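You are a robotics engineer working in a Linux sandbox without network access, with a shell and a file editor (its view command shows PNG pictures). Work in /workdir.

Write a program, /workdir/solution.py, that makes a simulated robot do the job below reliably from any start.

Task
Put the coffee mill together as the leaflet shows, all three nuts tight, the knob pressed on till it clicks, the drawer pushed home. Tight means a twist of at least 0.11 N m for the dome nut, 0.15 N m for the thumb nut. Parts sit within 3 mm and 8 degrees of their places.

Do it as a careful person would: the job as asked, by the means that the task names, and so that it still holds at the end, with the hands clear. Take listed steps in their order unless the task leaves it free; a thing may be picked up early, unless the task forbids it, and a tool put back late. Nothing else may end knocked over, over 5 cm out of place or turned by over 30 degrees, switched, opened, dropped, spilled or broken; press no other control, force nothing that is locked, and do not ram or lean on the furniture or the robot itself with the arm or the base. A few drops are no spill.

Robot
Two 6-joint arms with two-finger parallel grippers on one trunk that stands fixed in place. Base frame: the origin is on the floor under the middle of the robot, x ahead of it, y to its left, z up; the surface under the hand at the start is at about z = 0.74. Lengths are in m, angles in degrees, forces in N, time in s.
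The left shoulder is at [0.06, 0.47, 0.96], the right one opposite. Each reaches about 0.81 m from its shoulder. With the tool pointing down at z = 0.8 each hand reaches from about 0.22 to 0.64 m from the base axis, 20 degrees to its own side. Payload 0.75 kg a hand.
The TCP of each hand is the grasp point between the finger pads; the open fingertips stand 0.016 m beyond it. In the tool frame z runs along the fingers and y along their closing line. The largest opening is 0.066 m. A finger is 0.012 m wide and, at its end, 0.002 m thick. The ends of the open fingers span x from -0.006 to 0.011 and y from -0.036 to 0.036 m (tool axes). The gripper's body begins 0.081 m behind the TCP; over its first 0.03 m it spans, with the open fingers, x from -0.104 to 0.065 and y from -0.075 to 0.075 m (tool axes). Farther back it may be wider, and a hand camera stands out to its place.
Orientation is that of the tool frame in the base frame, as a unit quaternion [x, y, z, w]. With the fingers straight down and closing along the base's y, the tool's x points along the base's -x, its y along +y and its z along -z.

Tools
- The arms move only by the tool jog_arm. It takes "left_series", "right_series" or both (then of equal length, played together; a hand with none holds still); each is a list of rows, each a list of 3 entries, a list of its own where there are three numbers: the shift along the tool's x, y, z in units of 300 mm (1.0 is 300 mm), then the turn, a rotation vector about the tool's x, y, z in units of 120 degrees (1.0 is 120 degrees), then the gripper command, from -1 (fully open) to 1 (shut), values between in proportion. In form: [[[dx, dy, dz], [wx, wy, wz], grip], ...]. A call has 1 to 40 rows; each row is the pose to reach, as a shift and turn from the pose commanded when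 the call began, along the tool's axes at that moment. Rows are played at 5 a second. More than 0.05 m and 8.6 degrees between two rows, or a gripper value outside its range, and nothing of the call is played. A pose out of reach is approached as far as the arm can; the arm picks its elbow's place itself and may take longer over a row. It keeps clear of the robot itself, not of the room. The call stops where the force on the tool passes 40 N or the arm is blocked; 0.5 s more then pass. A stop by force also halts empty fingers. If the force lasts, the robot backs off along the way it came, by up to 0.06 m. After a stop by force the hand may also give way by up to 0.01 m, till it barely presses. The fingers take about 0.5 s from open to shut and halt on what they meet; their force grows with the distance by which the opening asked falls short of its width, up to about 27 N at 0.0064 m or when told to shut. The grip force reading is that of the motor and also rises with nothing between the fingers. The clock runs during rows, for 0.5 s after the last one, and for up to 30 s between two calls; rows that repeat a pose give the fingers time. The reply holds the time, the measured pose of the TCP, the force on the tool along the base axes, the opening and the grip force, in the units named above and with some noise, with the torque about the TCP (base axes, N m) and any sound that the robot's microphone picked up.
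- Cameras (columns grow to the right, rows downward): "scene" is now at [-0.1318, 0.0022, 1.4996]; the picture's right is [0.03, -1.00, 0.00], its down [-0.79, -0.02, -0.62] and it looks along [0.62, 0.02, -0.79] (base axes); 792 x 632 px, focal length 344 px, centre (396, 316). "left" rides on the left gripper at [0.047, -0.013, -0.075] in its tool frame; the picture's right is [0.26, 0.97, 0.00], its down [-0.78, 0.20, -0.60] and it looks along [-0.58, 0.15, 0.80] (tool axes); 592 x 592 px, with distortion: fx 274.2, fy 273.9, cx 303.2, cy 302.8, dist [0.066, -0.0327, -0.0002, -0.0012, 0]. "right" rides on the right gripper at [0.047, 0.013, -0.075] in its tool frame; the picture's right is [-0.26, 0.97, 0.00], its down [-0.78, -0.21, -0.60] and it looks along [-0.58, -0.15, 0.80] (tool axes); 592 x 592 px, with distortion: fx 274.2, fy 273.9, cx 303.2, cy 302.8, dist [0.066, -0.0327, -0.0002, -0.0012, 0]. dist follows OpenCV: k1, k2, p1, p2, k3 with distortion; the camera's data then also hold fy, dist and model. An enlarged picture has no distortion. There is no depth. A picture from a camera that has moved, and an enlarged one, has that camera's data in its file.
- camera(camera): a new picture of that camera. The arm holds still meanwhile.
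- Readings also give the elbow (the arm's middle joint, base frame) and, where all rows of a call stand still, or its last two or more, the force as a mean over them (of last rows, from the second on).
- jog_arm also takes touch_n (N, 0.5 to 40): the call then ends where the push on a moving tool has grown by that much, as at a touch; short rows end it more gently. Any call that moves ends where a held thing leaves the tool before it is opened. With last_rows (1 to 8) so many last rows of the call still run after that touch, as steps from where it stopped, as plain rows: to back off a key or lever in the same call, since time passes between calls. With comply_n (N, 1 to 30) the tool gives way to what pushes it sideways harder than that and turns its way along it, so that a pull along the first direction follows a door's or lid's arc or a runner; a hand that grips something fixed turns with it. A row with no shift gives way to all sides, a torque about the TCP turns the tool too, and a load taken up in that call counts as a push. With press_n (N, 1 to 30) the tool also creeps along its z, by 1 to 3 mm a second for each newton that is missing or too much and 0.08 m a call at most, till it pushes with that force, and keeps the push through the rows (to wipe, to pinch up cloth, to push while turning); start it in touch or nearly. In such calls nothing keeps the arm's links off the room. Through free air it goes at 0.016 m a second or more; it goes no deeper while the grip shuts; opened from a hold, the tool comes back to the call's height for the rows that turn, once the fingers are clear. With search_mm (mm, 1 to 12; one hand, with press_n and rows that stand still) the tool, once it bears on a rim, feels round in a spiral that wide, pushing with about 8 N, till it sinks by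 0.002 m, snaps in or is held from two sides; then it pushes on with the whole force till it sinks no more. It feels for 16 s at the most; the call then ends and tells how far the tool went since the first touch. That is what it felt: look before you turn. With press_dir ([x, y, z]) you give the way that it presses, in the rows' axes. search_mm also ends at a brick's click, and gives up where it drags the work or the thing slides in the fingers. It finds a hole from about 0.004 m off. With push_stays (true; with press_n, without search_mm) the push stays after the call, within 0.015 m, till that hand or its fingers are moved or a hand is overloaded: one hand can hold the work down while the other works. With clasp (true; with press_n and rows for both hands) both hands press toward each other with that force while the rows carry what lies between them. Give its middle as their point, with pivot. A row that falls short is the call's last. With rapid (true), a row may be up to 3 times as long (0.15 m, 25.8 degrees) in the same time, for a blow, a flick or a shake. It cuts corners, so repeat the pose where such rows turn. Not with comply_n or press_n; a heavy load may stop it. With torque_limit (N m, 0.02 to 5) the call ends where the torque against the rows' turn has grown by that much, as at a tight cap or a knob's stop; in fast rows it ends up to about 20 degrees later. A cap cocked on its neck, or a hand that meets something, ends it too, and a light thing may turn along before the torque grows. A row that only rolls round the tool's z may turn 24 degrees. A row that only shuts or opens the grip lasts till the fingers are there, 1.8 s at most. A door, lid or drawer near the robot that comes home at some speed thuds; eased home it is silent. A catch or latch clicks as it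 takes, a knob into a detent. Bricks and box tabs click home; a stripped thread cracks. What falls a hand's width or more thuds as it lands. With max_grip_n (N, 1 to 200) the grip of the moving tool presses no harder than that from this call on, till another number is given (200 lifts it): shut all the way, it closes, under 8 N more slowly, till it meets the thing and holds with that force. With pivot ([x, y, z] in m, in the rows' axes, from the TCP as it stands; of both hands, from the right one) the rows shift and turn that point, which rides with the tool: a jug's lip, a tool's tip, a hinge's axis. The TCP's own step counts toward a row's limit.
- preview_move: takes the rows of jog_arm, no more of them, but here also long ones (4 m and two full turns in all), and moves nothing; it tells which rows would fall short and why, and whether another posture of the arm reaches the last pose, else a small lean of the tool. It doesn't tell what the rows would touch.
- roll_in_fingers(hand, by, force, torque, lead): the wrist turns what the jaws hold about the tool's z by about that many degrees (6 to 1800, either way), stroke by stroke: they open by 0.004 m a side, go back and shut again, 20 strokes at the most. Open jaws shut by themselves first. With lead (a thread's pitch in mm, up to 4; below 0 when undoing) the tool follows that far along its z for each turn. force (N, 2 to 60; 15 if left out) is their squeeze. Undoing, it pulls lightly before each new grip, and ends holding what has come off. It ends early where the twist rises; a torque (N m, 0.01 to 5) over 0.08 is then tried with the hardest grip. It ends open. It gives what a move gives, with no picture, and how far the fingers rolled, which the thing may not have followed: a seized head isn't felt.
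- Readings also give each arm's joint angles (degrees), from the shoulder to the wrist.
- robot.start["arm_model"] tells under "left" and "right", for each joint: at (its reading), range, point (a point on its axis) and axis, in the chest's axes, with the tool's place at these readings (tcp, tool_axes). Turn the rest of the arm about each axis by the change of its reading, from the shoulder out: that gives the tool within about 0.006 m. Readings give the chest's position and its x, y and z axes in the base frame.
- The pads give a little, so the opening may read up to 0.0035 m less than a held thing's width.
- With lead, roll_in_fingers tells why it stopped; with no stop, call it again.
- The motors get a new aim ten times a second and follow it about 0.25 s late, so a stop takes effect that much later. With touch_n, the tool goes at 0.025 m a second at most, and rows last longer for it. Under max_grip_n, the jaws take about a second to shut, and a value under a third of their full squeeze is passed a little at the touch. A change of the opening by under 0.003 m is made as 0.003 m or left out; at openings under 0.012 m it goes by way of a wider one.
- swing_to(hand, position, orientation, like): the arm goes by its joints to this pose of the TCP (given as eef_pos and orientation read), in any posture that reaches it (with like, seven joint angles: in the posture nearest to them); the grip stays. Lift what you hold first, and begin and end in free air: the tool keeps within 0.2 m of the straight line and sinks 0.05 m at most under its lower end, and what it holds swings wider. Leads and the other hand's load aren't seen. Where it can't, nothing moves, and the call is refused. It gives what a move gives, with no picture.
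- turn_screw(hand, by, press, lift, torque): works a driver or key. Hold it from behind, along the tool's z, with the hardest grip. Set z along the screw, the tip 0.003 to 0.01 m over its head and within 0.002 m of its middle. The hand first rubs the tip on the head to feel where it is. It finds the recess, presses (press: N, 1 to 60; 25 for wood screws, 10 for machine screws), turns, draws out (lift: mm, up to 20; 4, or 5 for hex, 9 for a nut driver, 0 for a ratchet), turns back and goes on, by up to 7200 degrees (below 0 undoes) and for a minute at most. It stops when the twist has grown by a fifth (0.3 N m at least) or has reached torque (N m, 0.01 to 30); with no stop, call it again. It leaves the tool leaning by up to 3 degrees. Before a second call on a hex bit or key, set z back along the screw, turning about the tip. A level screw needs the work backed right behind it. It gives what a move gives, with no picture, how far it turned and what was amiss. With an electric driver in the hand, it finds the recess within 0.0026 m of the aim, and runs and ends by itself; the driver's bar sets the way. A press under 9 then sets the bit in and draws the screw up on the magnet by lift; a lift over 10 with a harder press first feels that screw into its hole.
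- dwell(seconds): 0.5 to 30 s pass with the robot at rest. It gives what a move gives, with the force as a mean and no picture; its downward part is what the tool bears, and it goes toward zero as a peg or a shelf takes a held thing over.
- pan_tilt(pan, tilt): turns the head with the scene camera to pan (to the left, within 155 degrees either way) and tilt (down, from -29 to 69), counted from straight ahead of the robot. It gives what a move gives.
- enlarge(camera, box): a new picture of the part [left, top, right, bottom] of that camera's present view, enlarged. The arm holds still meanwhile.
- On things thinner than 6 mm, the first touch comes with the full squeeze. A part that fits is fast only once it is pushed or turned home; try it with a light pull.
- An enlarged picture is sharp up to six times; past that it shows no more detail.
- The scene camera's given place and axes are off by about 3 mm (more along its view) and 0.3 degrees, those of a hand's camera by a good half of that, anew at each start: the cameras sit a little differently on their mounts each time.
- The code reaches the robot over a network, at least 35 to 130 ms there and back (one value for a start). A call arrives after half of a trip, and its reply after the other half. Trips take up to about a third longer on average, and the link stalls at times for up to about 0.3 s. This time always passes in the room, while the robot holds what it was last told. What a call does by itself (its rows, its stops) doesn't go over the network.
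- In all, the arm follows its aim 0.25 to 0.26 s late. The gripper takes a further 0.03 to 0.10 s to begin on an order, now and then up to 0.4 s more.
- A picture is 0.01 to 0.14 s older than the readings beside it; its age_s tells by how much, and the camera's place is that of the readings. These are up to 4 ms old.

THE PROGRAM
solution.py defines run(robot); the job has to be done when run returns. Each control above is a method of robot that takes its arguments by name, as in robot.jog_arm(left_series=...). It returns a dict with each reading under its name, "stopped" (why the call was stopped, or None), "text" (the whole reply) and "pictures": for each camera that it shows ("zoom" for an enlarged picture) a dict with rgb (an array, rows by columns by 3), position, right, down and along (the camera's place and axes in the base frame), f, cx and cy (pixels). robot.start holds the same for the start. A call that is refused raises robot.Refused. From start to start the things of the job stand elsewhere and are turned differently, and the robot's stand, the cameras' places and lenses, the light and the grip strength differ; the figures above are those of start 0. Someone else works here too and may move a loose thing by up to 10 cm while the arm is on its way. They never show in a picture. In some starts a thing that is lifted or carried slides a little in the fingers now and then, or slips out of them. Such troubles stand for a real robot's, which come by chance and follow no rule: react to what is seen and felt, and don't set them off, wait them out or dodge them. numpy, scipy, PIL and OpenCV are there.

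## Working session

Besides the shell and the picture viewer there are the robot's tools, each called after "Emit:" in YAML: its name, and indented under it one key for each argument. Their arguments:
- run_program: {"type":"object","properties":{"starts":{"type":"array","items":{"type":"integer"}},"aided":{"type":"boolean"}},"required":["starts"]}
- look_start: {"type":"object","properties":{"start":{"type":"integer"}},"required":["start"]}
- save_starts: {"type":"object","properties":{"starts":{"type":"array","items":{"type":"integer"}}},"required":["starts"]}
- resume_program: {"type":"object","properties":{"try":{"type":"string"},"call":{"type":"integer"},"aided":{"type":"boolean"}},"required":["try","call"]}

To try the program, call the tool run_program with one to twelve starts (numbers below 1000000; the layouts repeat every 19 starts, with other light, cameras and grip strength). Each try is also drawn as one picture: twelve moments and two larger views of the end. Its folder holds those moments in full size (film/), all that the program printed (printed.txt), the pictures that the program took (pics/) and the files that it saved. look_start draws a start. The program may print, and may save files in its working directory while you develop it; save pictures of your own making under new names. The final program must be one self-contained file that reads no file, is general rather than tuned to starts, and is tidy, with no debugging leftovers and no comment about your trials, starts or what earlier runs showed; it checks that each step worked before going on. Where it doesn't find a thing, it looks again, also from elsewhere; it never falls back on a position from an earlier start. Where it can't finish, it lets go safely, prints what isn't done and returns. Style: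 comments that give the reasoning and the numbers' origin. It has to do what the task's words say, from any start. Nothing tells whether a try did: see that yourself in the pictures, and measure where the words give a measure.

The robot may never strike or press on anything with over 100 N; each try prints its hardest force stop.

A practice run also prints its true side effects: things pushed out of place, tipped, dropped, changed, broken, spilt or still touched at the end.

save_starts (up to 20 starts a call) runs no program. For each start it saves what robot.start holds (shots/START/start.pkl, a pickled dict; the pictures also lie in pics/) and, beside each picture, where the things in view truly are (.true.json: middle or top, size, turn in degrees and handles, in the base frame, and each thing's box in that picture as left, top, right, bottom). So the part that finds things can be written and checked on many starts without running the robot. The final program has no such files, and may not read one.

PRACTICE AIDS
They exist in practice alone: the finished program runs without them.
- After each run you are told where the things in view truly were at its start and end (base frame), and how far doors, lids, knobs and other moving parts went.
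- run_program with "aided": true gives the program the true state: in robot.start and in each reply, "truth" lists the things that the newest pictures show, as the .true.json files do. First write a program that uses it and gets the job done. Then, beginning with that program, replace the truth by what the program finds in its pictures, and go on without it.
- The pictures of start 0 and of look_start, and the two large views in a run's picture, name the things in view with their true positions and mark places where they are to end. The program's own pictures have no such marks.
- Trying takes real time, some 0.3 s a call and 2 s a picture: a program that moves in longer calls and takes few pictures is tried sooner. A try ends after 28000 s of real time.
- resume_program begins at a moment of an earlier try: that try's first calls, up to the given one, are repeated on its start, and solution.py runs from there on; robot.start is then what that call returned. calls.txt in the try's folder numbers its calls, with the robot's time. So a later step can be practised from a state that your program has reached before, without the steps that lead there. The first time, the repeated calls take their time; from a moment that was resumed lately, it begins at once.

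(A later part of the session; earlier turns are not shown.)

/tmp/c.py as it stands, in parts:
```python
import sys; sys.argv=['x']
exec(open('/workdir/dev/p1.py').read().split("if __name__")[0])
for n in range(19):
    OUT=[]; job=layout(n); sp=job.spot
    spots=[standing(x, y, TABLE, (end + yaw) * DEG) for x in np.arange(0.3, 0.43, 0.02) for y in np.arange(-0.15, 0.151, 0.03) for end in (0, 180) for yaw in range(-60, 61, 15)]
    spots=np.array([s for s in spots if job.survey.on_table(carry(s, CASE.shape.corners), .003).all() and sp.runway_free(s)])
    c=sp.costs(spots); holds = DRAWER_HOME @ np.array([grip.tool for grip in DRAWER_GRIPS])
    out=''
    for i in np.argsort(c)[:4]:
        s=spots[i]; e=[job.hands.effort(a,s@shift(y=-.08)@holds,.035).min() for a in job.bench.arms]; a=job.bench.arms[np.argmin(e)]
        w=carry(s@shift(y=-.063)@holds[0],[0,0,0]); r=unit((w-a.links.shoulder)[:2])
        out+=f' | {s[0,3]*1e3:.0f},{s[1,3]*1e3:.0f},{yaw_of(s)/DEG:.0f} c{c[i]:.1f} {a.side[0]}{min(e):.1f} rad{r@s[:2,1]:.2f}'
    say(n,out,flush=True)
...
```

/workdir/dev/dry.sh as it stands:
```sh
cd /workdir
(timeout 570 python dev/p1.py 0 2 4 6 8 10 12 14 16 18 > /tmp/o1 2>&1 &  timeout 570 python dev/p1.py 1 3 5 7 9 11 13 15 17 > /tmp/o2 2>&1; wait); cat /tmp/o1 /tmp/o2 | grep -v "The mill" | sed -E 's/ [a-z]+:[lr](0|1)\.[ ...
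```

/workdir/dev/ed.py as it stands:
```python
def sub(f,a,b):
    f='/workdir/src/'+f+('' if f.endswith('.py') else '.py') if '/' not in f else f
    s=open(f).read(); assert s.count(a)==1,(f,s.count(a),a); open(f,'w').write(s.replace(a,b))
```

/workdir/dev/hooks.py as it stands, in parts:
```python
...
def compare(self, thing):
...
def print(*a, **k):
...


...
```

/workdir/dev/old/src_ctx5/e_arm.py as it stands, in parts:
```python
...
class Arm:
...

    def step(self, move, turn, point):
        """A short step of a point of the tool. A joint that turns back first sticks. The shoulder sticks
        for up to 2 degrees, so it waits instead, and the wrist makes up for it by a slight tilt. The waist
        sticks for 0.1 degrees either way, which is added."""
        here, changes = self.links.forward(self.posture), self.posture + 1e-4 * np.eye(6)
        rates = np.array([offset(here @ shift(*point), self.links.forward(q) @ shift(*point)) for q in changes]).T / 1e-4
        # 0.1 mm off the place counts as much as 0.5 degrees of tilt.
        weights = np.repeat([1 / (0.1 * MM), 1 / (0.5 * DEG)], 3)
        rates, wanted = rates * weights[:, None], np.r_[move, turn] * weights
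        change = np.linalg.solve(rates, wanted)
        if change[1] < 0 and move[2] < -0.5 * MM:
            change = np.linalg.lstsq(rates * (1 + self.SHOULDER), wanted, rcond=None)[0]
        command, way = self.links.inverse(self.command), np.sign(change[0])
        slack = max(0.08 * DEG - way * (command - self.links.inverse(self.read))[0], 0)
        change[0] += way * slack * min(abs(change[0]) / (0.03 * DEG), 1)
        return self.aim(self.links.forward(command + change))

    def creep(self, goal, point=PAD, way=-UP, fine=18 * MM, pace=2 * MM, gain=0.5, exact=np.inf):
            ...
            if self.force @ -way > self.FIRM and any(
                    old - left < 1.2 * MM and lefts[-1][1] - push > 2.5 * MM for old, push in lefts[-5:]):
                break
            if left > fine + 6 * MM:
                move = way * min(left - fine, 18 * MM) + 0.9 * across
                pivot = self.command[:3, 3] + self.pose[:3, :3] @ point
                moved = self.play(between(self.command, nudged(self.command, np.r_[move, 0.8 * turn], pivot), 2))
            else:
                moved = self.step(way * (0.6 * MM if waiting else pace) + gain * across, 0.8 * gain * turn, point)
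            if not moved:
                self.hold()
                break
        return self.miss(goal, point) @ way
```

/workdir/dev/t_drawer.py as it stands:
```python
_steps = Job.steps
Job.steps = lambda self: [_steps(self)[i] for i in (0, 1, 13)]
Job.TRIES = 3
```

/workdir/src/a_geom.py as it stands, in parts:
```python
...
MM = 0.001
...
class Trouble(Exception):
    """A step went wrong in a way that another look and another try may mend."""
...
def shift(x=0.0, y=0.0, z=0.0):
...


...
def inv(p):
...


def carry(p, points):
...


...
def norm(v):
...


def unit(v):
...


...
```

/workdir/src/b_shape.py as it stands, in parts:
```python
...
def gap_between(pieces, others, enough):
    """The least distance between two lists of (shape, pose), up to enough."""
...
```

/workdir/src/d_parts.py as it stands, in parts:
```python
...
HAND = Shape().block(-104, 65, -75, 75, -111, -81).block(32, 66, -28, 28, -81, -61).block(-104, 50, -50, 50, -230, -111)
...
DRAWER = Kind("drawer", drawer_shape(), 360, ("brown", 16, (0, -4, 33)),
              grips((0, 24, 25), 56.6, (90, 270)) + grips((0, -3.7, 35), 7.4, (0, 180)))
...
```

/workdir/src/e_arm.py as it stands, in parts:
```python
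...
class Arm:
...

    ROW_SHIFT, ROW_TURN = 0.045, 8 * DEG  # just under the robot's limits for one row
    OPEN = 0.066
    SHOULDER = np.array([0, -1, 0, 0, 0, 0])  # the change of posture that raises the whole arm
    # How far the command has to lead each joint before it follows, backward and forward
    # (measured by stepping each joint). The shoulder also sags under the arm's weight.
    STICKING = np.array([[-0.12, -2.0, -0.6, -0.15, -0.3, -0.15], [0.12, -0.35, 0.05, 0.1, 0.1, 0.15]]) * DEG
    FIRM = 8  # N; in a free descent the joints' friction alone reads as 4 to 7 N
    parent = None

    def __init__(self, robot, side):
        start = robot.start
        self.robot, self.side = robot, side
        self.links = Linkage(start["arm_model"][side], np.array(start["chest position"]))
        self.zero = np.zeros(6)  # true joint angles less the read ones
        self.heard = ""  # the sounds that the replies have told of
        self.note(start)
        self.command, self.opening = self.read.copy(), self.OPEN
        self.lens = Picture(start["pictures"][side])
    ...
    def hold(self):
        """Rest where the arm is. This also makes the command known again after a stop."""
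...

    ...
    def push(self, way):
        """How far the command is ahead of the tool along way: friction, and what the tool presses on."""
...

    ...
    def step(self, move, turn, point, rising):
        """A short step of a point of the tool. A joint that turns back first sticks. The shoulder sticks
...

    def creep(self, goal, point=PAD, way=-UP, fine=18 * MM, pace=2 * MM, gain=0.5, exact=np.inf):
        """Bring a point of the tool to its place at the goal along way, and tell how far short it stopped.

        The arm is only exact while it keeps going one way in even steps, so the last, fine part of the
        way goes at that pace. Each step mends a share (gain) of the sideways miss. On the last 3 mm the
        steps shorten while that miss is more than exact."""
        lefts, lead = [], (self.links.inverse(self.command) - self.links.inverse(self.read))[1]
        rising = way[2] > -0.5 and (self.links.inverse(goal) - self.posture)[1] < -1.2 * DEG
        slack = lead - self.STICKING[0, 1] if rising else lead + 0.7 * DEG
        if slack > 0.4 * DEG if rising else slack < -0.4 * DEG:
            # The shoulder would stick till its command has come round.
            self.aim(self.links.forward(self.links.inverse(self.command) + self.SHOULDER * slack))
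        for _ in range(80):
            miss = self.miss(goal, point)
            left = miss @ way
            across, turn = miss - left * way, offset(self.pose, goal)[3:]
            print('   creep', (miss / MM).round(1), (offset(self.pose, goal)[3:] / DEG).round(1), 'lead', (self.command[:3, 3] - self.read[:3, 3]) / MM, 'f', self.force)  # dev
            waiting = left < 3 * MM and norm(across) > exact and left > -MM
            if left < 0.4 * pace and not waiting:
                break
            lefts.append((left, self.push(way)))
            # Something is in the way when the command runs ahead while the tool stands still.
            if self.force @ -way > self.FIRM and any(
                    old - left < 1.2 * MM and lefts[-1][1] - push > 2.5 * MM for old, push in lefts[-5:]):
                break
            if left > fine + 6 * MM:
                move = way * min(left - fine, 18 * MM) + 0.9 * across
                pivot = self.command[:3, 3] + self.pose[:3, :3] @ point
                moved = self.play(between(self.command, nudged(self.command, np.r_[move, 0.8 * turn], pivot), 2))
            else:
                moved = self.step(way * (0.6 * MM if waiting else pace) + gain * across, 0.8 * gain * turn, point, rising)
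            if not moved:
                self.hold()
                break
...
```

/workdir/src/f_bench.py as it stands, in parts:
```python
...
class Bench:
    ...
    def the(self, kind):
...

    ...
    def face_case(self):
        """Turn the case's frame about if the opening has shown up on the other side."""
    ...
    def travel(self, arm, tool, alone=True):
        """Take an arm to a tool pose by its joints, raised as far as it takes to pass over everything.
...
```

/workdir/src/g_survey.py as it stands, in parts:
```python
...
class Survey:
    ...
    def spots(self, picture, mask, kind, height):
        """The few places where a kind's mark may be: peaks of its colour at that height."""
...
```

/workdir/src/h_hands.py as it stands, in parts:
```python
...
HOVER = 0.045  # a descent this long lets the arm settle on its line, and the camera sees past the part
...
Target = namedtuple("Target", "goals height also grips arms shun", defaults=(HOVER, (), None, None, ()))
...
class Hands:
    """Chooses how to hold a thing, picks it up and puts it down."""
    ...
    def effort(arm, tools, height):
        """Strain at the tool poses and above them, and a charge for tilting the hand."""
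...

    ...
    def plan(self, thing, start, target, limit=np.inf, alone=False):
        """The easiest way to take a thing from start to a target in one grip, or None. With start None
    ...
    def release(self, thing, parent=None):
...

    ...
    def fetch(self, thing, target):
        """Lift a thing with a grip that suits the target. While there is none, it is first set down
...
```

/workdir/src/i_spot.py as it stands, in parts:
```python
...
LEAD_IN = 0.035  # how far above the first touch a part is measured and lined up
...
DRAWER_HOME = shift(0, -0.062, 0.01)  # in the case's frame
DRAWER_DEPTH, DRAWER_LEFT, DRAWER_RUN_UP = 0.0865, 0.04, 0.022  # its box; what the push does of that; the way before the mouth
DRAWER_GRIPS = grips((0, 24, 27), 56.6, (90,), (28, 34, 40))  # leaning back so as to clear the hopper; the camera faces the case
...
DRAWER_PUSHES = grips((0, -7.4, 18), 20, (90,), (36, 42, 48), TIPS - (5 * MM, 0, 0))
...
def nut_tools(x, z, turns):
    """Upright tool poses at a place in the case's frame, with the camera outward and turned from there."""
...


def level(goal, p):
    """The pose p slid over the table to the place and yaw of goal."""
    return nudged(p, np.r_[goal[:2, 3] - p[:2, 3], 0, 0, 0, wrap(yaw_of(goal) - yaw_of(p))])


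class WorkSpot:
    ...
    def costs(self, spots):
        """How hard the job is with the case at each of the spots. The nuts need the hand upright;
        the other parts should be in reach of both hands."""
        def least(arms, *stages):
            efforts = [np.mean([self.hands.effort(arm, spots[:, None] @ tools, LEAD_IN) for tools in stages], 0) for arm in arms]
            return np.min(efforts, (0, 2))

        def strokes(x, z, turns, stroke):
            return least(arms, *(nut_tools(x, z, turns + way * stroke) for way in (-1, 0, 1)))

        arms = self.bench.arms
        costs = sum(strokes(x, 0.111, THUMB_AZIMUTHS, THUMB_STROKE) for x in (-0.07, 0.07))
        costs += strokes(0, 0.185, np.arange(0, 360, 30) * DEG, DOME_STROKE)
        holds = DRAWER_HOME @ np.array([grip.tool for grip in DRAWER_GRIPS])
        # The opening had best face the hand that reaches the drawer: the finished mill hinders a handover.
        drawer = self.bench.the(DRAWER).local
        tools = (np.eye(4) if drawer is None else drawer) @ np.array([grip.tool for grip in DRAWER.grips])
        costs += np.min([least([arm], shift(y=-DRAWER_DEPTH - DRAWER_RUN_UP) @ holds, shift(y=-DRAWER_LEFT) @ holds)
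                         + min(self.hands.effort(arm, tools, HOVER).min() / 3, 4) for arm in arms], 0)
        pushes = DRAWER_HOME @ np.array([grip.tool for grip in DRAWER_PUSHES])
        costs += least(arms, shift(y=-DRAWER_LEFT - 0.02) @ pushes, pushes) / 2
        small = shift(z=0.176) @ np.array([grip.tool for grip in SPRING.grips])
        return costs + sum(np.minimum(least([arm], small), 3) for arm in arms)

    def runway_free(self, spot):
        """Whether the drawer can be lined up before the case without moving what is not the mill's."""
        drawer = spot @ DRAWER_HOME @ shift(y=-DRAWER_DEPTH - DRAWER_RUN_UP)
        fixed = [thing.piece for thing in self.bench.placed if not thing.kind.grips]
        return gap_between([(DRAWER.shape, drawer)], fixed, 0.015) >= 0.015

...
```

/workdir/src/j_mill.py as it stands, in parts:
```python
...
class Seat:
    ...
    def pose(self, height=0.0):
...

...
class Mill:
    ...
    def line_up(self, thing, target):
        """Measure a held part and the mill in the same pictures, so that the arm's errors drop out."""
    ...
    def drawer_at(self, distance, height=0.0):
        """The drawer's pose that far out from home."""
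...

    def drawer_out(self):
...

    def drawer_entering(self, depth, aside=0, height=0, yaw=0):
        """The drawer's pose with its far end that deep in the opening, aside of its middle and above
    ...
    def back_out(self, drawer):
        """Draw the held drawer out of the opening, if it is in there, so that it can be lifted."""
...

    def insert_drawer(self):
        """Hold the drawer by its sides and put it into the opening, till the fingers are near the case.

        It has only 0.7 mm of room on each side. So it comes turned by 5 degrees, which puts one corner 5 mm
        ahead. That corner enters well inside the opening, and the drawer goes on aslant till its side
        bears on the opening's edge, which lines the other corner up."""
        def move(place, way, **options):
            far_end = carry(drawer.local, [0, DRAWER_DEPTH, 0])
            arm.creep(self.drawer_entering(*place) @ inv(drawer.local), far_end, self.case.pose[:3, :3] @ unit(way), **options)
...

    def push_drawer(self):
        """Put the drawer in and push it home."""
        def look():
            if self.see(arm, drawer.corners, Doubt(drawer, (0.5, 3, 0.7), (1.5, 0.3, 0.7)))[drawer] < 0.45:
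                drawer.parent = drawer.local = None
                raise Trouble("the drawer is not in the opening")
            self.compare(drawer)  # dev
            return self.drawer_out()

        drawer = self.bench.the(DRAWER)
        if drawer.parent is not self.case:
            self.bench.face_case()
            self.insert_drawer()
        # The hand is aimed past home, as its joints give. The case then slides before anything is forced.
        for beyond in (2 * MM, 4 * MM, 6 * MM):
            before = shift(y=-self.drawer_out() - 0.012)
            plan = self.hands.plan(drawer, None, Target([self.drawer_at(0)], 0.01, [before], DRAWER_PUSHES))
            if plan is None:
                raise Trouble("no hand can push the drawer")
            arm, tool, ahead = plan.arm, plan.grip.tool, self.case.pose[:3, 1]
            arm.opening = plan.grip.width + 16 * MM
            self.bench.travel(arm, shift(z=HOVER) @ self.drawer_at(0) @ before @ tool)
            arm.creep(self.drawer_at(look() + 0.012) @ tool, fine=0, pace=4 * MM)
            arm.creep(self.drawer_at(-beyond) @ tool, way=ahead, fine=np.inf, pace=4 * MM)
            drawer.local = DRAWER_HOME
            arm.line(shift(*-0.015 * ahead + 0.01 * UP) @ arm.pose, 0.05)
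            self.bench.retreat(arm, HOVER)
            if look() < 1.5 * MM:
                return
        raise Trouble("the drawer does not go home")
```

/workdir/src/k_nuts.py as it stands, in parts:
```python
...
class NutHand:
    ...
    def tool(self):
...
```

```bash
cd /workdir; cp dev/old/src_ctx5/e_arm.py src/e_arm.py; cat > /tmp/e.py <<'E'
import sys; sys.path.insert(0,'/workdir/dev')
from ed import sub
s=open('/workdir/src/d_parts.py').read().replace('45.7','45.3'); open('/workdir/src/d_parts.py','w').write(s)
sub('e_arm','''    def step(self, move, turn, point):
        """A short step of a point of the tool. A joint that turns back first sticks. The shoulder sticks
        for up to 2 degrees, so it waits instead, and the wrist makes up for it by a slight tilt. The waist
        sticks for 0.1 degrees either way, which is added."""''','''    def step(self, move, turn, point, swing):
        """A short step of a point of the tool. A joint that turns back first sticks. The shoulder sticks
        for up to 2 degrees, so it waits instead, and the wrist makes up for it by a slight tilt. With swing,
        the elbow waits as well. The waist sticks for 0.1 degrees either way, which is added."""''')
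sub('e_arm','''        if change[1] < 0 and move[2] < -0.5 * MM:
            change = np.linalg.lstsq(rates * (1 + self.SHOULDER), wanted, rcond=None)[0]
''','''        if swing or change[1] < 0 and move[2] < -0.5 * MM:
            change = np.linalg.lstsq(rates * [1, 0, not swing, 1, 1, 1], wanted, rcond=None)[0]
''')
sub('e_arm','gain=0.5, exact=np.inf):','gain=0.5, exact=np.inf, swing=False):')
sub('e_arm','''steps shorten while that miss is more than exact."""''','''steps shorten while that miss is more than exact. On a level way the shoulder and the elbow stick
        for 6 mm and more; swing does without them, for a way across the line from the shoulder."""''')
sub('e_arm','''            # Something is in the way when the command runs ahead while the tool stands still.
            if self.force @ -way > self.FIRM and any(
                    old - left < 1.2 * MM and lefts[-1][1] - push > 2.5 * MM for old, push in lefts[-5:]):
                break
            if left > fine + 6 * MM:''','''            # Something is in the way when the command runs ahead while the tool stands still.
            stalled = any(old - left < 1.2 * MM and lefts[-1][1] - push > 2.5 * MM for old, push in lefts[-5:])
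            if stalled and (self.push(way) > self.WOUND_UP if swing else self.force @ -way > self.FIRM):
                break
            if left > fine + 6 * MM and not swing:''')
sub('e_arm','0.8 * gain * turn, point)','0.8 * gain * turn, point, swing)')
sub('e_arm','''    parent = None

    def __init__(self, robot, side):''','''    WOUND_UP = 0.022  # the waist and the wrist are soft: this far ahead, the command pushes with about 11 N
    parent = None

    def __init__(self, robot, side):''')
sub('i_spot','''def level(goal, p):''','''def drawer_slant(arm, cases):
    """The share of the drawer's way that runs away from an arm's shoulder, for any array of the case's poses.
    It is taken at the wrist, which is 0.19 m before the case's middle while the drawer goes in."""
    outward = (cases @ shift(y=-0.19))[..., :2, 3] - arm.links.shoulder[:2]
    return (outward * cases[..., :2, 1]).sum(-1) / np.linalg.norm(outward, axis=-1)


def level(goal, p):''')
sub('i_spot','''        holds = DRAWER_HOME @ np.array([grip.tool for grip in DRAWER_GRIPS])
        # The opening had best face the hand that reaches the drawer: the finished mill hinders a handover.
''','''        # The opening had best face the hand that reaches the drawer: the finished mill hinders a handover.
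''')
sub('i_spot','''        costs += np.min([least([arm], shift(y=-DRAWER_DEPTH - DRAWER_RUN_UP) @ holds, shift(y=-DRAWER_LEFT) @ holds)
                         + min(self.hands.effort(arm, tools, HOVER).min() / 3, 4) for arm in arms], 0)
        pushes = DRAWER_HOME @ np.array([grip.tool for grip in DRAWER_PUSHES])
        costs += least(arms, shift(y=-DRAWER_LEFT - 0.02) @ pushes, pushes) / 2
''','''        costs += np.min([drawer_effort(arm, spots) + min(Hands.effort(arm, tools, HOVER).min() / 3, 4) for arm in arms], 0)
''')
sub('i_spot','''        def least(arms, *stages):
            efforts = [np.mean([self.hands.effort(arm, spots[:, None] @ tools, LEAD_IN) for tools in stages], 0) for arm in arms]
            return np.min(efforts, (0, 2))

        def strokes(x, z, turns, stroke):
            return least(arms, *(nut_tools(x, z, turns + way * stroke) for way in (-1, 0, 1)))
''','''        def strokes(x, z, turns, stroke):
            stages = [nut_tools(x, z, turns + way * stroke) for way in (-1, 0, 1)]
            return np.min([least_effort(arm, spots, *stages) for arm in arms], 0)
''')
sub('i_spot','np.minimum(least([arm], small), 3)','np.minimum(least_effort(arm, spots, small), 3)')
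sub('i_spot','''def drawer_slant(''','''def least_effort(arm, cases, *stages):
    """For each pose of the case, the mean effort over the stages with the best of the tool poses that each lists."""
    return np.mean([Hands.effort(arm, cases[:, None] @ tools, LEAD_IN) for tools in stages], 0).min(1)


def drawer_slant(''')
sub('i_spot','''def level(goal, p):''','''def drawer_effort(arm, cases):
    """How hard an arm finds it to put the drawer in and push it home. That is done by a swing of the waist."""
    holds, pushes = (DRAWER_HOME @ np.array([grip.tool for grip in grips]) for grips in (DRAWER_GRIPS, DRAWER_PUSHES))
    return (least_effort(arm, cases, shift(y=-DRAWER_DEPTH - DRAWER_RUN_UP) @ holds, shift(y=-DRAWER_LEFT) @ holds)
            + least_effort(arm, cases, shift(y=-DRAWER_LEFT - 0.02) @ pushes, pushes) / 2 + (drawer_slant(arm, cases) / 0.18) ** 2)


def level(goal, p):''')
sub('i_spot','''        return gap_between([(DRAWER.shape, drawer)], fixed, 0.015) >= 0.015''','''        return gap_between([(DRAWER.shape, drawer), (HAND, drawer @ DRAWER_GRIPS[0].tool)], fixed, 0.015) >= 0.015''')
s=open('/workdir/src/j_mill.py').read()
a=s.index('    def insert_drawer(self):'); b=s.index('    def push_drawer(self):')
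s=s[:a]+'''    def insert_drawer(self, arm):
        """Hold the drawer by its sides and put it into the opening, till the fingers are near the case.

        It has only 0.7 mm of room on each side. So it comes turned by 6 degrees, which puts one corner 6 mm
        ahead. That corner enters well inside the opening; then the drawer goes sideways to the opening's
        edge, which lines the other corner up."""
        def place(depth, aside=0, height=0.5, yaw=0):
            return self.drawer_entering(depth, aside * side, height, yaw * side) @ inv(drawer.local)

        def move(tool, way, **options):
            arm.creep(tool, carry(drawer.local, [0, DRAWER_DEPTH, 0]), self.case.pose[:3, :3] @ unit(way), **options)
            self.drawer_out()  # dev

        def look():
            self.line_up(drawer, self.drawer_at(0))
            self.compare(drawer)  # dev
            return (DRAWER_DEPTH - self.drawer_out()) / MM

        drawer, run_up, last = self.bench.the(DRAWER), DRAWER_RUN_UP / MM, (DRAWER_DEPTH - DRAWER_LEFT) / MM
        start = shift(y=-last * MM - DRAWER_RUN_UP, z=DRAWER_RUN_UP)
        self.hands.fetch(drawer, Target([self.drawer_entering(last)], also=[start], grips=DRAWER_GRIPS, arms=[arm]))
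        # With this corner ahead, straightening the drawer takes back some of the tilt that the swing gives the hand.
        side = -np.sign(carry(inv(self.case.pose), arm.links.shoulder)[0] * drawer_slant(arm, self.case.pose))
        print('slant', drawer_slant(arm, self.case.pose), side)  # dev
        for _ in range(3):
            self.bench.travel(arm, place(-run_up, -2.5, run_up - 5, 6))
            look()
            # The leading corner comes down on the ledge before the opening, where the camera sees both.
            move(place(-6.5, -2.5, 1.5, 6), (0, 1, -1), exact=MM)
            look()
            move(place(0, -2.5, 1, 6), (0, 1, 0), swing=True)
            move(place(0.5, 1.3, 1, 6), (side, 0, 0), pace=1.5 * MM, swing=True)
            # A drawer that is stuck pushes the case along, so its depth is looked at after each stretch.
            before, depth = -np.inf, 3
            while before + 4 < depth < last - 5:
                entering = before < 0
                move(place(min(depth + 14, last), entering, yaw=3 * entering), (0, 1, 0), pace=3 * MM, gain=0.4, swing=True)
                arm.hold()
                before, depth = depth, look()
            if depth > last - 8:
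                return self.hands.release(drawer, self.case)
            self.back_out(drawer)
        raise Trouble("the drawer does not go into the opening")

'''+s[b:]
open('/workdir/src/j_mill.py','w').write(s)
sub('j_mill','''        if drawer.parent is not self.case:
            self.bench.face_case()
            self.insert_drawer()
''','''        self.bench.face_case()
        arm = min(self.bench.arms, key=lambda arm: drawer_effort(arm, self.case.pose[None])[0])
        if drawer.parent is not self.case:
            self.insert_drawer(arm)
''')
sub('j_mill','0.01, [before], DRAWER_PUSHES))','0.01, [before], DRAWER_PUSHES, [arm]))')
sub('j_mill','arm, tool, ahead = plan.arm, plan.grip.tool, self.case.pose[:3, 1]','tool, ahead = plan.grip.tool, self.case.pose[:3, 1]')
sub('j_mill','way=ahead, fine=np.inf, pace=4 * MM)','way=ahead, pace=4 * MM, swing=True)')
E
python /tmp/e.py && bash dev/build.sh dev/t_drawer.py; sed -i 's/for yaw in range(-60, 61, 15)/for yaw in range(-60, 61, 15)/; s/rad{r@s\[:2,1\]:.2f}/rad{drawer_slant(a,s):.2f}/; s/for n in range(19)/for n in (0,1,4,6,17)/' /tmp/c.py; python /tmp/c.py; sed -i 's/for yaw in range(-60, 61, 15)/for yaw in range(-45, 46, 15)/' /tmp/c.py; python /tmp/c.py
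```

```text
0  | 360,-30,135 c5.1 l1.9 rad-0.09 | 360,-30,150 c5.5 l1.8 rad0.18 | 380,-30,150 c5.7 l1.7 rad0.16 | 360,0,135 c5.7 l1.8 rad-0.13
1  | 360,30,45 c5.5 r1.9 rad-0.09 | 360,30,30 c5.9 r1.8 rad0.18 | 380,30,30 c6.1 r1.7 rad0.16 | 360,0,45 c6.1 r1.8 rad-0.13
4  | 300,-30,135 c3.9 l1.8 rad-0.01 | 300,-60,135 c4.0 l1.7 rad0.03 | 320,-60,135 c4.0 l1.8 rad0.00 | 320,-30,135 c4.1 l1.8 rad-0.04
6  | 420,150,-60 c7.8 r1.0 rad0.77 | 420,150,165 c7.8 l2.1 rad0.06 | 420,120,-60 c8.0 r1.1 rad0.78 | 420,120,150 c8.2 l2.0 rad-0.14
17  | 360,-30,135 c5.4 l1.9 rad-0.09 | 360,-30,150 c5.8 l1.8 rad0.18 | 380,-30,150 c6.0 l1.7 rad0.16 | 360,0,135 c6.0 l1.8 rad-0.13
0.19981423873187815 0.30586150460625144 0.3000611271057949
0  | 360,-30,135 c5.1 l1.9 rad-0.09 | 360,-30,150 c5.5 l1.8 rad0.18 | 380,-30,150 c5.7 l1.7 rad0.16 | 360,0,135 c5.7 l1.8 rad-0.13
1  | 360,30,45 c5.5 r1.9 rad-0.09 | 360,30,30 c5.9 r1.8 rad0.18 | 380,30,30 c6.1 r1.7 rad0.16 | 360,0,45 c6.1 r1.8 rad-0.13
4  | 300,-30,135 c3.9 l1.8 rad-0.01 | 300,-60,135 c4.0 l1.7 rad0.03 | 320,-60,135 c4.0 l1.8 rad0.00 | 320,-30,135 c4.1 l1.8 rad-0.04
6  | 420,150,165 c7.8 l2.1 rad0.06 | 420,120,150 c8.2 l2.0 rad-0.14 | 420,120,165 c8.2 l2.1 rad0.12 | 420,150,150 c8.7 l2.1 rad-0.19
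17  | 360,-30,135 c5.4 l1.9 rad-0.09 | 360,-30,150 c5.8 l1.8 rad0.18 | 380,-30,150 c6.0 l1.7 rad0.16 | 360,0,135 c6.0 l1.8 rad-0.13
0.19981423873187815 0.30586150460625144 0.3000611271057949
```

```bash
cd /workdir; bash dev/dry.sh
```

```text
0 [360. -30.] 135 +thumb nut. case:r2.5/10. ring:l2.1/10......... [r az240 dir50 tilt70 up1]. knob:r2.5/40 drawer:l4.4/28 t 835 calls 864 cpu 34
2 [360.  90.] 150.... hopper:r2.5/30....... dome:r3.0/30 [l az180 dir300 tilt70 up1] knob:r2.8/40. drawer:l2.8/28 t 822 calls 875 cpu 12
4 [300. -60.] 135 +cone burr.......... spring:l2.2/15... [r az300 dir45 tilt70 up1] knob:r3.0/40. drawer:l2.4/28 t 850 calls 918 cpu 31
6 [420. 150.] 165........ thumb:r4.0/40....... [l az150 dir285 tilt70 up1] knob:r2.4/50. drawer:l4.2/28 t 923 calls 984 cpu 25
8 [360. -30.] 135 +spring. case:r2.0/10.......... [r az240 dir50 tilt70 up1] knob:r3.7/40 drawer:l5.1/28 t 731 calls 776 cpu 9
10 [360. -30.] 135........... [r az240 dir50 tilt70 up1] knob:r4.4/40 drawer:l3.6/28 t 698 calls 748 cpu 9
12 [380. -30.] 150 knob:l2.3/2........... [r az300 dir55 tilt70 up1]. knob:l3.0/40 drawer:l4.1/28 t 787 calls 844 cpu 20
14 [360.  -0.] 135. crank:l2.4/20........... [l az150 dir305 tilt70 up1] knob:r2.6/40 drawer:l4.4/28 t 798 calls 840 cpu 14
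16 [360. -30.] 150 case:r2.0/10... thumb:r9.5/48...... [r az240 dir50 tilt70 up1]. knob:r2.6/40 drawer:l3.8/28 t 764 calls 808 cpu 29
18 [360. -30.] 135.......... bush:l2.1/10.... [r az240 dir50 tilt70 up1] knob:r6.4/70 drawer:l5.9/28 t 834 calls 890 cpu 29
1 [360.  30.] 45... hopper:r2.4/20. thumb:r2.5/20 thumb:l2.1/10... crank:l9.1/48. [l az240 dir305 tilt70 up1]. knob:r2.1/40 drawer:r6.0/30 drawer:r3.9/28 t 870 calls 898 cpu 34
3 [360.  -0.] 135............. [l az150 dir305 tilt70 up1]. knob:l3.1/40 drawer:l4.4/28 t 810 calls 864 cpu 17
5 [300.  30.] 135...... cone:l6.0/70......... [l az150 dir320 tilt70 up1]. knob:l3.9/60. drawer:l3.7/28 t 926 calls 990 cpu 50
7 [300. -30.] 135....... thumb:l2.9/15...... [r az300 dir40 tilt70 up1] knob:r4.1/50. drawer:l2.5/28 t 875 calls 921 cpu 16
9 [380. -30.] 150............ [r az300 dir55 tilt70 up1] knob:r2.0/18 knob:r2.7/40 drawer:l4.2/28 t 789 calls 856 cpu 19
11 [420. 120.] 150.... hopper:r4.1/40.... collar:r4.4/40... [l az120 dir290 tilt70 up1] knob:r3.4/50. drawer:l3.0/28 t 828 calls 865 cpu 11
13 [360.  30.] 135........... crank:r2.1/10. [l az150 dir305 tilt70 up1]. knob:r2.2/40. drawer:l3.6/28 t 821 calls 883 cpu 20
15 [360.  -0.] 135.... thumb:l7.2/40....... [l az150 dir305 tilt70 up1] knob:r3.2/40 drawer:l5.9/28 t 792 calls 816 cpu 28
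Trouble: no hand can take the drawer to its place.
17 [360.  30.] 135............. [l az150 dir305 tilt70 up1] knob:r2.5/18 knob:r2.4/40 t 754 calls 803 cpu 21
```

Emit:
run_program:
  starts: [5,6,1,10]
  aided: true

```text
start 5: the program ran to its end; ended at 400 s after 318 calls; force stops 0; side effects: none; picture: runs/038_start5/film.png
truly, at the start (base frame, m): mill case middle [0.498, 0.101, 0.786], turned 90.0 degrees; cone burr middle [0.291, 0.321, 0.749], turned -91.0 degrees; ring burr middle [0.366, 0.174, 0.751], turned -164.0 degrees; bean hopper middle [0.484, -0.135, 0.759], turned 68.0 degrees; shaft bush middle [0.53, 0.449, 0.749], turned 167.0 degrees; burr spring middle [0.278, 0.376, 0.748], turned -59.0 degrees; thrust collar middle [0.45, -0.276, 0.744], turned 43.0 degrees; mill crank middle [0.304, -0.159, 0.752], turned 116.0 degrees; grounds drawer middle [0.38, 0.479, 0.76], turned 90.0 degrees; thumb nut middle [0.368, -0.036, 0.751], turned -21.0 degrees; thumb nut middle [0.264, 0.068, 0.751], turned 132.0 degrees; dome nut middle [0.336, -0.279, 0.748], turned -152.0 degrees; crank knob middle [0.316, 0.066, 0.753], turned -102.0 degrees; parts block middle [0.394, 0.33, 0.752], turned -80.0 degrees; coffee mill leaflet middle [0.699, 0.063, 0.873], turned -88.0 degrees
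truly, at the end (base frame, m): mill case middle [0.331, -0.001, 0.786], turned 134.0 degrees; cone burr middle [0.291, 0.321, 0.749], turned -91.0 degrees; ring burr middle [0.502, 0.27, 0.751], turned -150.0 degrees; bean hopper middle [0.484, -0.135, 0.759], turned 68.0 degrees; shaft bush middle [0.53, 0.449, 0.749], turned 167.0 degrees; burr spring middle [0.278, 0.376, 0.748], turned -59.0 degrees; thrust collar middle [0.45, -0.276, 0.744], turned 43.0 degrees; mill crank middle [0.304, -0.159, 0.752], turned 116.0 degrees; grounds drawer middle [0.355, 0.021, 0.77], turned 134.0 degrees; thumb nut middle [0.353, -0.15, 0.751], turned 117.0 degrees; thumb nut middle [0.354, 0.208, 0.751], turned 148.0 degrees; dome nut middle [0.336, -0.279, 0.748], turned -152.0 degrees; crank knob middle [0.293, 0.18, 0.753], turned -99.0 degrees; parts block middle [0.394, 0.33, 0.752], turned -80.0 degrees
The mill is put together.
calls 318 t 400.1 pics 58 cpu 49

start 6: the program ran to its end; ended at 316 s after 246 calls; force stops 0; side effects: none; picture: runs/038_start6/film.png
truly, at the start (base frame, m): mill case middle [0.449, 0.098, 0.786], turned -3.0 degrees; cone burr middle [0.425, 0.573, 0.796], turned 66.0 degrees; ring burr middle [0.664, 0.425, 0.751], turned 76.0 degrees; bean hopper middle [0.563, -0.067, 0.759], turned 0.0 degrees; shaft bush middle [0.354, 0.397, 0.749], turned 147.0 degrees; burr spring middle [0.425, 0.291, 0.748], turned -160.0 degrees; thrust collar middle [0.342, -0.022, 0.744], turned -12.0 degrees; mill crank middle [0.497, -0.275, 0.752], turned 69.0 degrees; grounds drawer middle [0.521, 0.252, 0.76], turned 24.0 degrees; thumb nut middle [0.371, 0.241, 0.751], turned 146.0 degrees; thumb nut middle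 [0.557, -0.16, 0.751], turned -37.0 degrees; dome nut middle [0.504, -0.196, 0.748], turned -145.0 degrees; crank knob middle [0.409, -0.281, 0.753], turned -146.0 degrees
truly, at the end (base frame, m): mill case middle [0.396, 0.121, 0.786], turned 146.0 degrees; cone burr middle [0.425, 0.573, 0.796], turned 66.0 degrees; ring burr middle [0.664, 0.425, 0.751], turned 76.0 degrees; bean hopper middle [0.563, -0.067, 0.759], turned 0.0 degrees; shaft bush middle [0.354, 0.397, 0.749], turned 147.0 degrees; burr spring middle [0.425, 0.291, 0.748], turned -160.0 degrees; thrust collar middle [0.342, -0.022, 0.744], turned -12.0 degrees; mill crank middle [0.497, -0.275, 0.752], turned 69.0 degrees; grounds drawer middle [0.415, 0.147, 0.77], turned 146.0 degrees; thumb nut middle [0.32, 0.239, 0.751], turned 174.0 degrees; thumb nut middle [0.557, -0.16, 0.751], turned -37.0 degrees; dome nut middle [0.504, -0.196, 0.748], turned -145.0 degrees; crank knob middle [0.409, -0.281, 0.753], turned -146.0 degrees; parts block middle [0.55, 0.44, 0.752], turned -90.0 degrees
The mill is put together.
calls 246 t 315.9 pics 49 cpu 40

start 1: the program ran to its end; ended at 293 s after 224 calls; force stops 0; side effects: none; picture: runs/038_start1/film.png
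truly, at the start (base frame, m): mill case middle [0.374, 0.015, 0.786], turned 111.0 degrees; cone burr middle [0.433, 0.292, 0.796], turned -53.0 degrees; ring burr middle [0.575, 0.14, 0.751], turned 68.0 degrees; bean hopper middle [0.397, -0.265, 0.759], turned -110.0 degrees; shaft bush middle [0.503, 0.524, 0.749], turned -99.0 degrees; burr spring middle [0.321, 0.227, 0.748], turned 91.0 degrees; thrust collar middle [0.6, -0.22, 0.744], turned 178.0 degrees; mill crank middle [0.562, 0.029, 0.752], turned 112.0 degrees; grounds drawer middle [0.558, -0.081, 0.76], turned 72.0 degrees; thumb nut middle [0.504, 0.264, 0.751], turned -94.0 degrees; thumb nut middle [0.645, -0.183, 0.751], turned 68.0 degrees; dome nut middle [0.521, -0.275, 0.748], turned 28.0 degrees; crank knob middle [0.582, -0.418, 0.753], turned 148.0 degrees
truly, at the end (base frame, m): mill case middle [0.35, 0.036, 0.786], turned 48.0 degrees; cone burr middle [0.433, 0.292, 0.796], turned -53.0 degrees; ring burr middle [0.575, 0.14, 0.751], turned 68.0 degrees; bean hopper middle [0.397, -0.265, 0.759], turned -110.0 degrees; shaft bush middle [0.503, 0.524, 0.749], turned -99.0 degrees; burr spring middle [0.321, 0.227, 0.748], turned 91.0 degrees; thrust collar middle [0.6, -0.22, 0.744], turned 178.0 degrees; mill crank middle [0.562, 0.029, 0.752], turned 112.0 degrees; grounds drawer middle [0.374, 0.015, 0.77], turned 48.0 degrees; thumb nut middle [0.504, 0.264, 0.751], turned -94.0 degrees; thumb nut middle [0.645, -0.183, 0.751], turned 68.0 degrees; dome nut middle [0.521, -0.275, 0.748], turned 28.0 degrees; crank knob middle [0.582, -0.418, 0.753], turned 148.0 degrees; parts block middle [0.5, 0.39, 0.752], turned -90.0 degrees
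The mill is put together.
calls 224 t 292.5 pics 44 cpu 38

start 10: the program ran to its end; ended at 686 s after 687 calls; force stops 1, the hardest at 40 N; side effects: none; picture: runs/038_start10/film.png
truly, at the start (base frame, m): mill case middle [0.485, 0.075, 0.786], turned -150.0 degrees; cone burr middle [0.32, 0.232, 0.796], turned -180.0 degrees; ring burr middle [0.699, 0.407, 0.751], turned -103.0 degrees; bean hopper middle [0.579, -0.15, 0.759], turned -106.0 degrees; shaft bush middle [0.376, 0.317, 0.749], turned -21.0 degrees; burr spring middle [0.351, 0.418, 0.748], turned -25.0 degrees; thrust collar middle [0.297, -0.36, 0.744], turned 127.0 degrees; mill crank middle [0.438, -0.211, 0.752], turned 82.0 degrees; grounds drawer middle [0.579, 0.278, 0.76], turned -176.0 degrees; thumb nut middle [0.474, 0.285, 0.751], turned 78.0 degrees; thumb nut middle [0.374, -0.201, 0.751], turned -97.0 degrees; dome nut middle [0.407, -0.391, 0.748], turned 132.0 degrees; crank knob middle [0.357, -0.271, 0.753], turned 96.0 degrees; parts block middle [0.5, 0.39, 0.752], turned -90.0 degrees
truly, at the end (base frame, m): mill case middle [0.377, -0.038, 0.786], turned 139.0 degrees; cone burr middle [0.32, 0.232, 0.796], turned -180.0 degrees; ring burr middle [0.699, 0.407, 0.751], turned -103.0 degrees; bean hopper middle [0.579, -0.15, 0.759], turned -106.0 degrees; shaft bush middle [0.376, 0.317, 0.749], turned -21.0 degrees; burr spring middle [0.351, 0.418, 0.748], turned -25.0 degrees; thrust collar middle [0.297, -0.36, 0.744], turned 127.0 degrees; mill crank middle [0.438, -0.211, 0.752], turned 82.0 degrees; grounds drawer middle [0.34, 0.123, 0.76], turned -105.0 degrees; thumb nut middle [0.474, 0.285, 0.751], turned 78.0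 degrees; thumb nut middle [0.374, -0.201, 0.751], turned -97.0 degrees; dome nut middle [0.407, -0.391, 0.748], turned 132.0 degrees; crank knob middle [0.357, -0.271, 0.753], turned 96.0 degrees; parts block middle [0.5, 0.39, 0.752], turned -90.0 degrees
Trouble: the drawer does not go into the opening.
Trouble: the drawer does not go into the opening.
Trouble: the left arm was stopped on its way.
Not done: the drawer pushed home.
calls 687 t 685.5 pics 123 cpu 97
```

```bash
cd /workdir; ls; ls runs | tail -20; wc -l src/*; cat dev/lg.sh; cat dev/t_drawer.py
```

```text
__pycache__
dev
log.txt
pics
runs
shots
solution.py
src
start0
034_start28
034_start29
034_start30
034_start31
035_start0
035_start2
035_start3
035_start8
036_start4
036_start5
036_start6
036_start7
037_start1
037_start3
037_start5
037_start6
038_start1
038_start10
038_start5
038_start6
   117 src/a_geom.py
   121 src/b_shape.py
   237 src/c_vision.py
   153 src/d_parts.py
   269 src/e_arm.py
   292 src/f_bench.py
   177 src/g_survey.py
   258 src/h_hands.py
   164 src/i_spot.py
   347 src/j_mill.py
   195 src/k_nuts.py
    92 src/l_run.py
  2422 total
#!/bin/bash
# lg.sh run from to  : compact log between two markers
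awk -v a="$2" -v b="$3" 'BEGIN{p=(a=="")} a!=""&&index($0,a)==1{p=1} p{print} b!=""&&p&&index($0,b)==1{exit}' runs/$1/log.txt | grep -v "creep\|^  turn \[\|^ *-\?[0-9]*\. \|  opening\|^gap\|  rated" | sed -E 's/^ fit ([0-9]+) call ([0-9]+) t ([0-9]+)[^|]*\|/F\1 c\2 t\3/; s/(hopper|ring|cone|bush|spring):[^ ]*( |$)/\2/g; s/ +/ /g; s/\| case.*//' | cut -c1-${4:-150}
_steps = Job.steps
Job.steps = lambda self: [_steps(self)[i] for i in (0, 1, 13)]
Job.TRIES = 3
```

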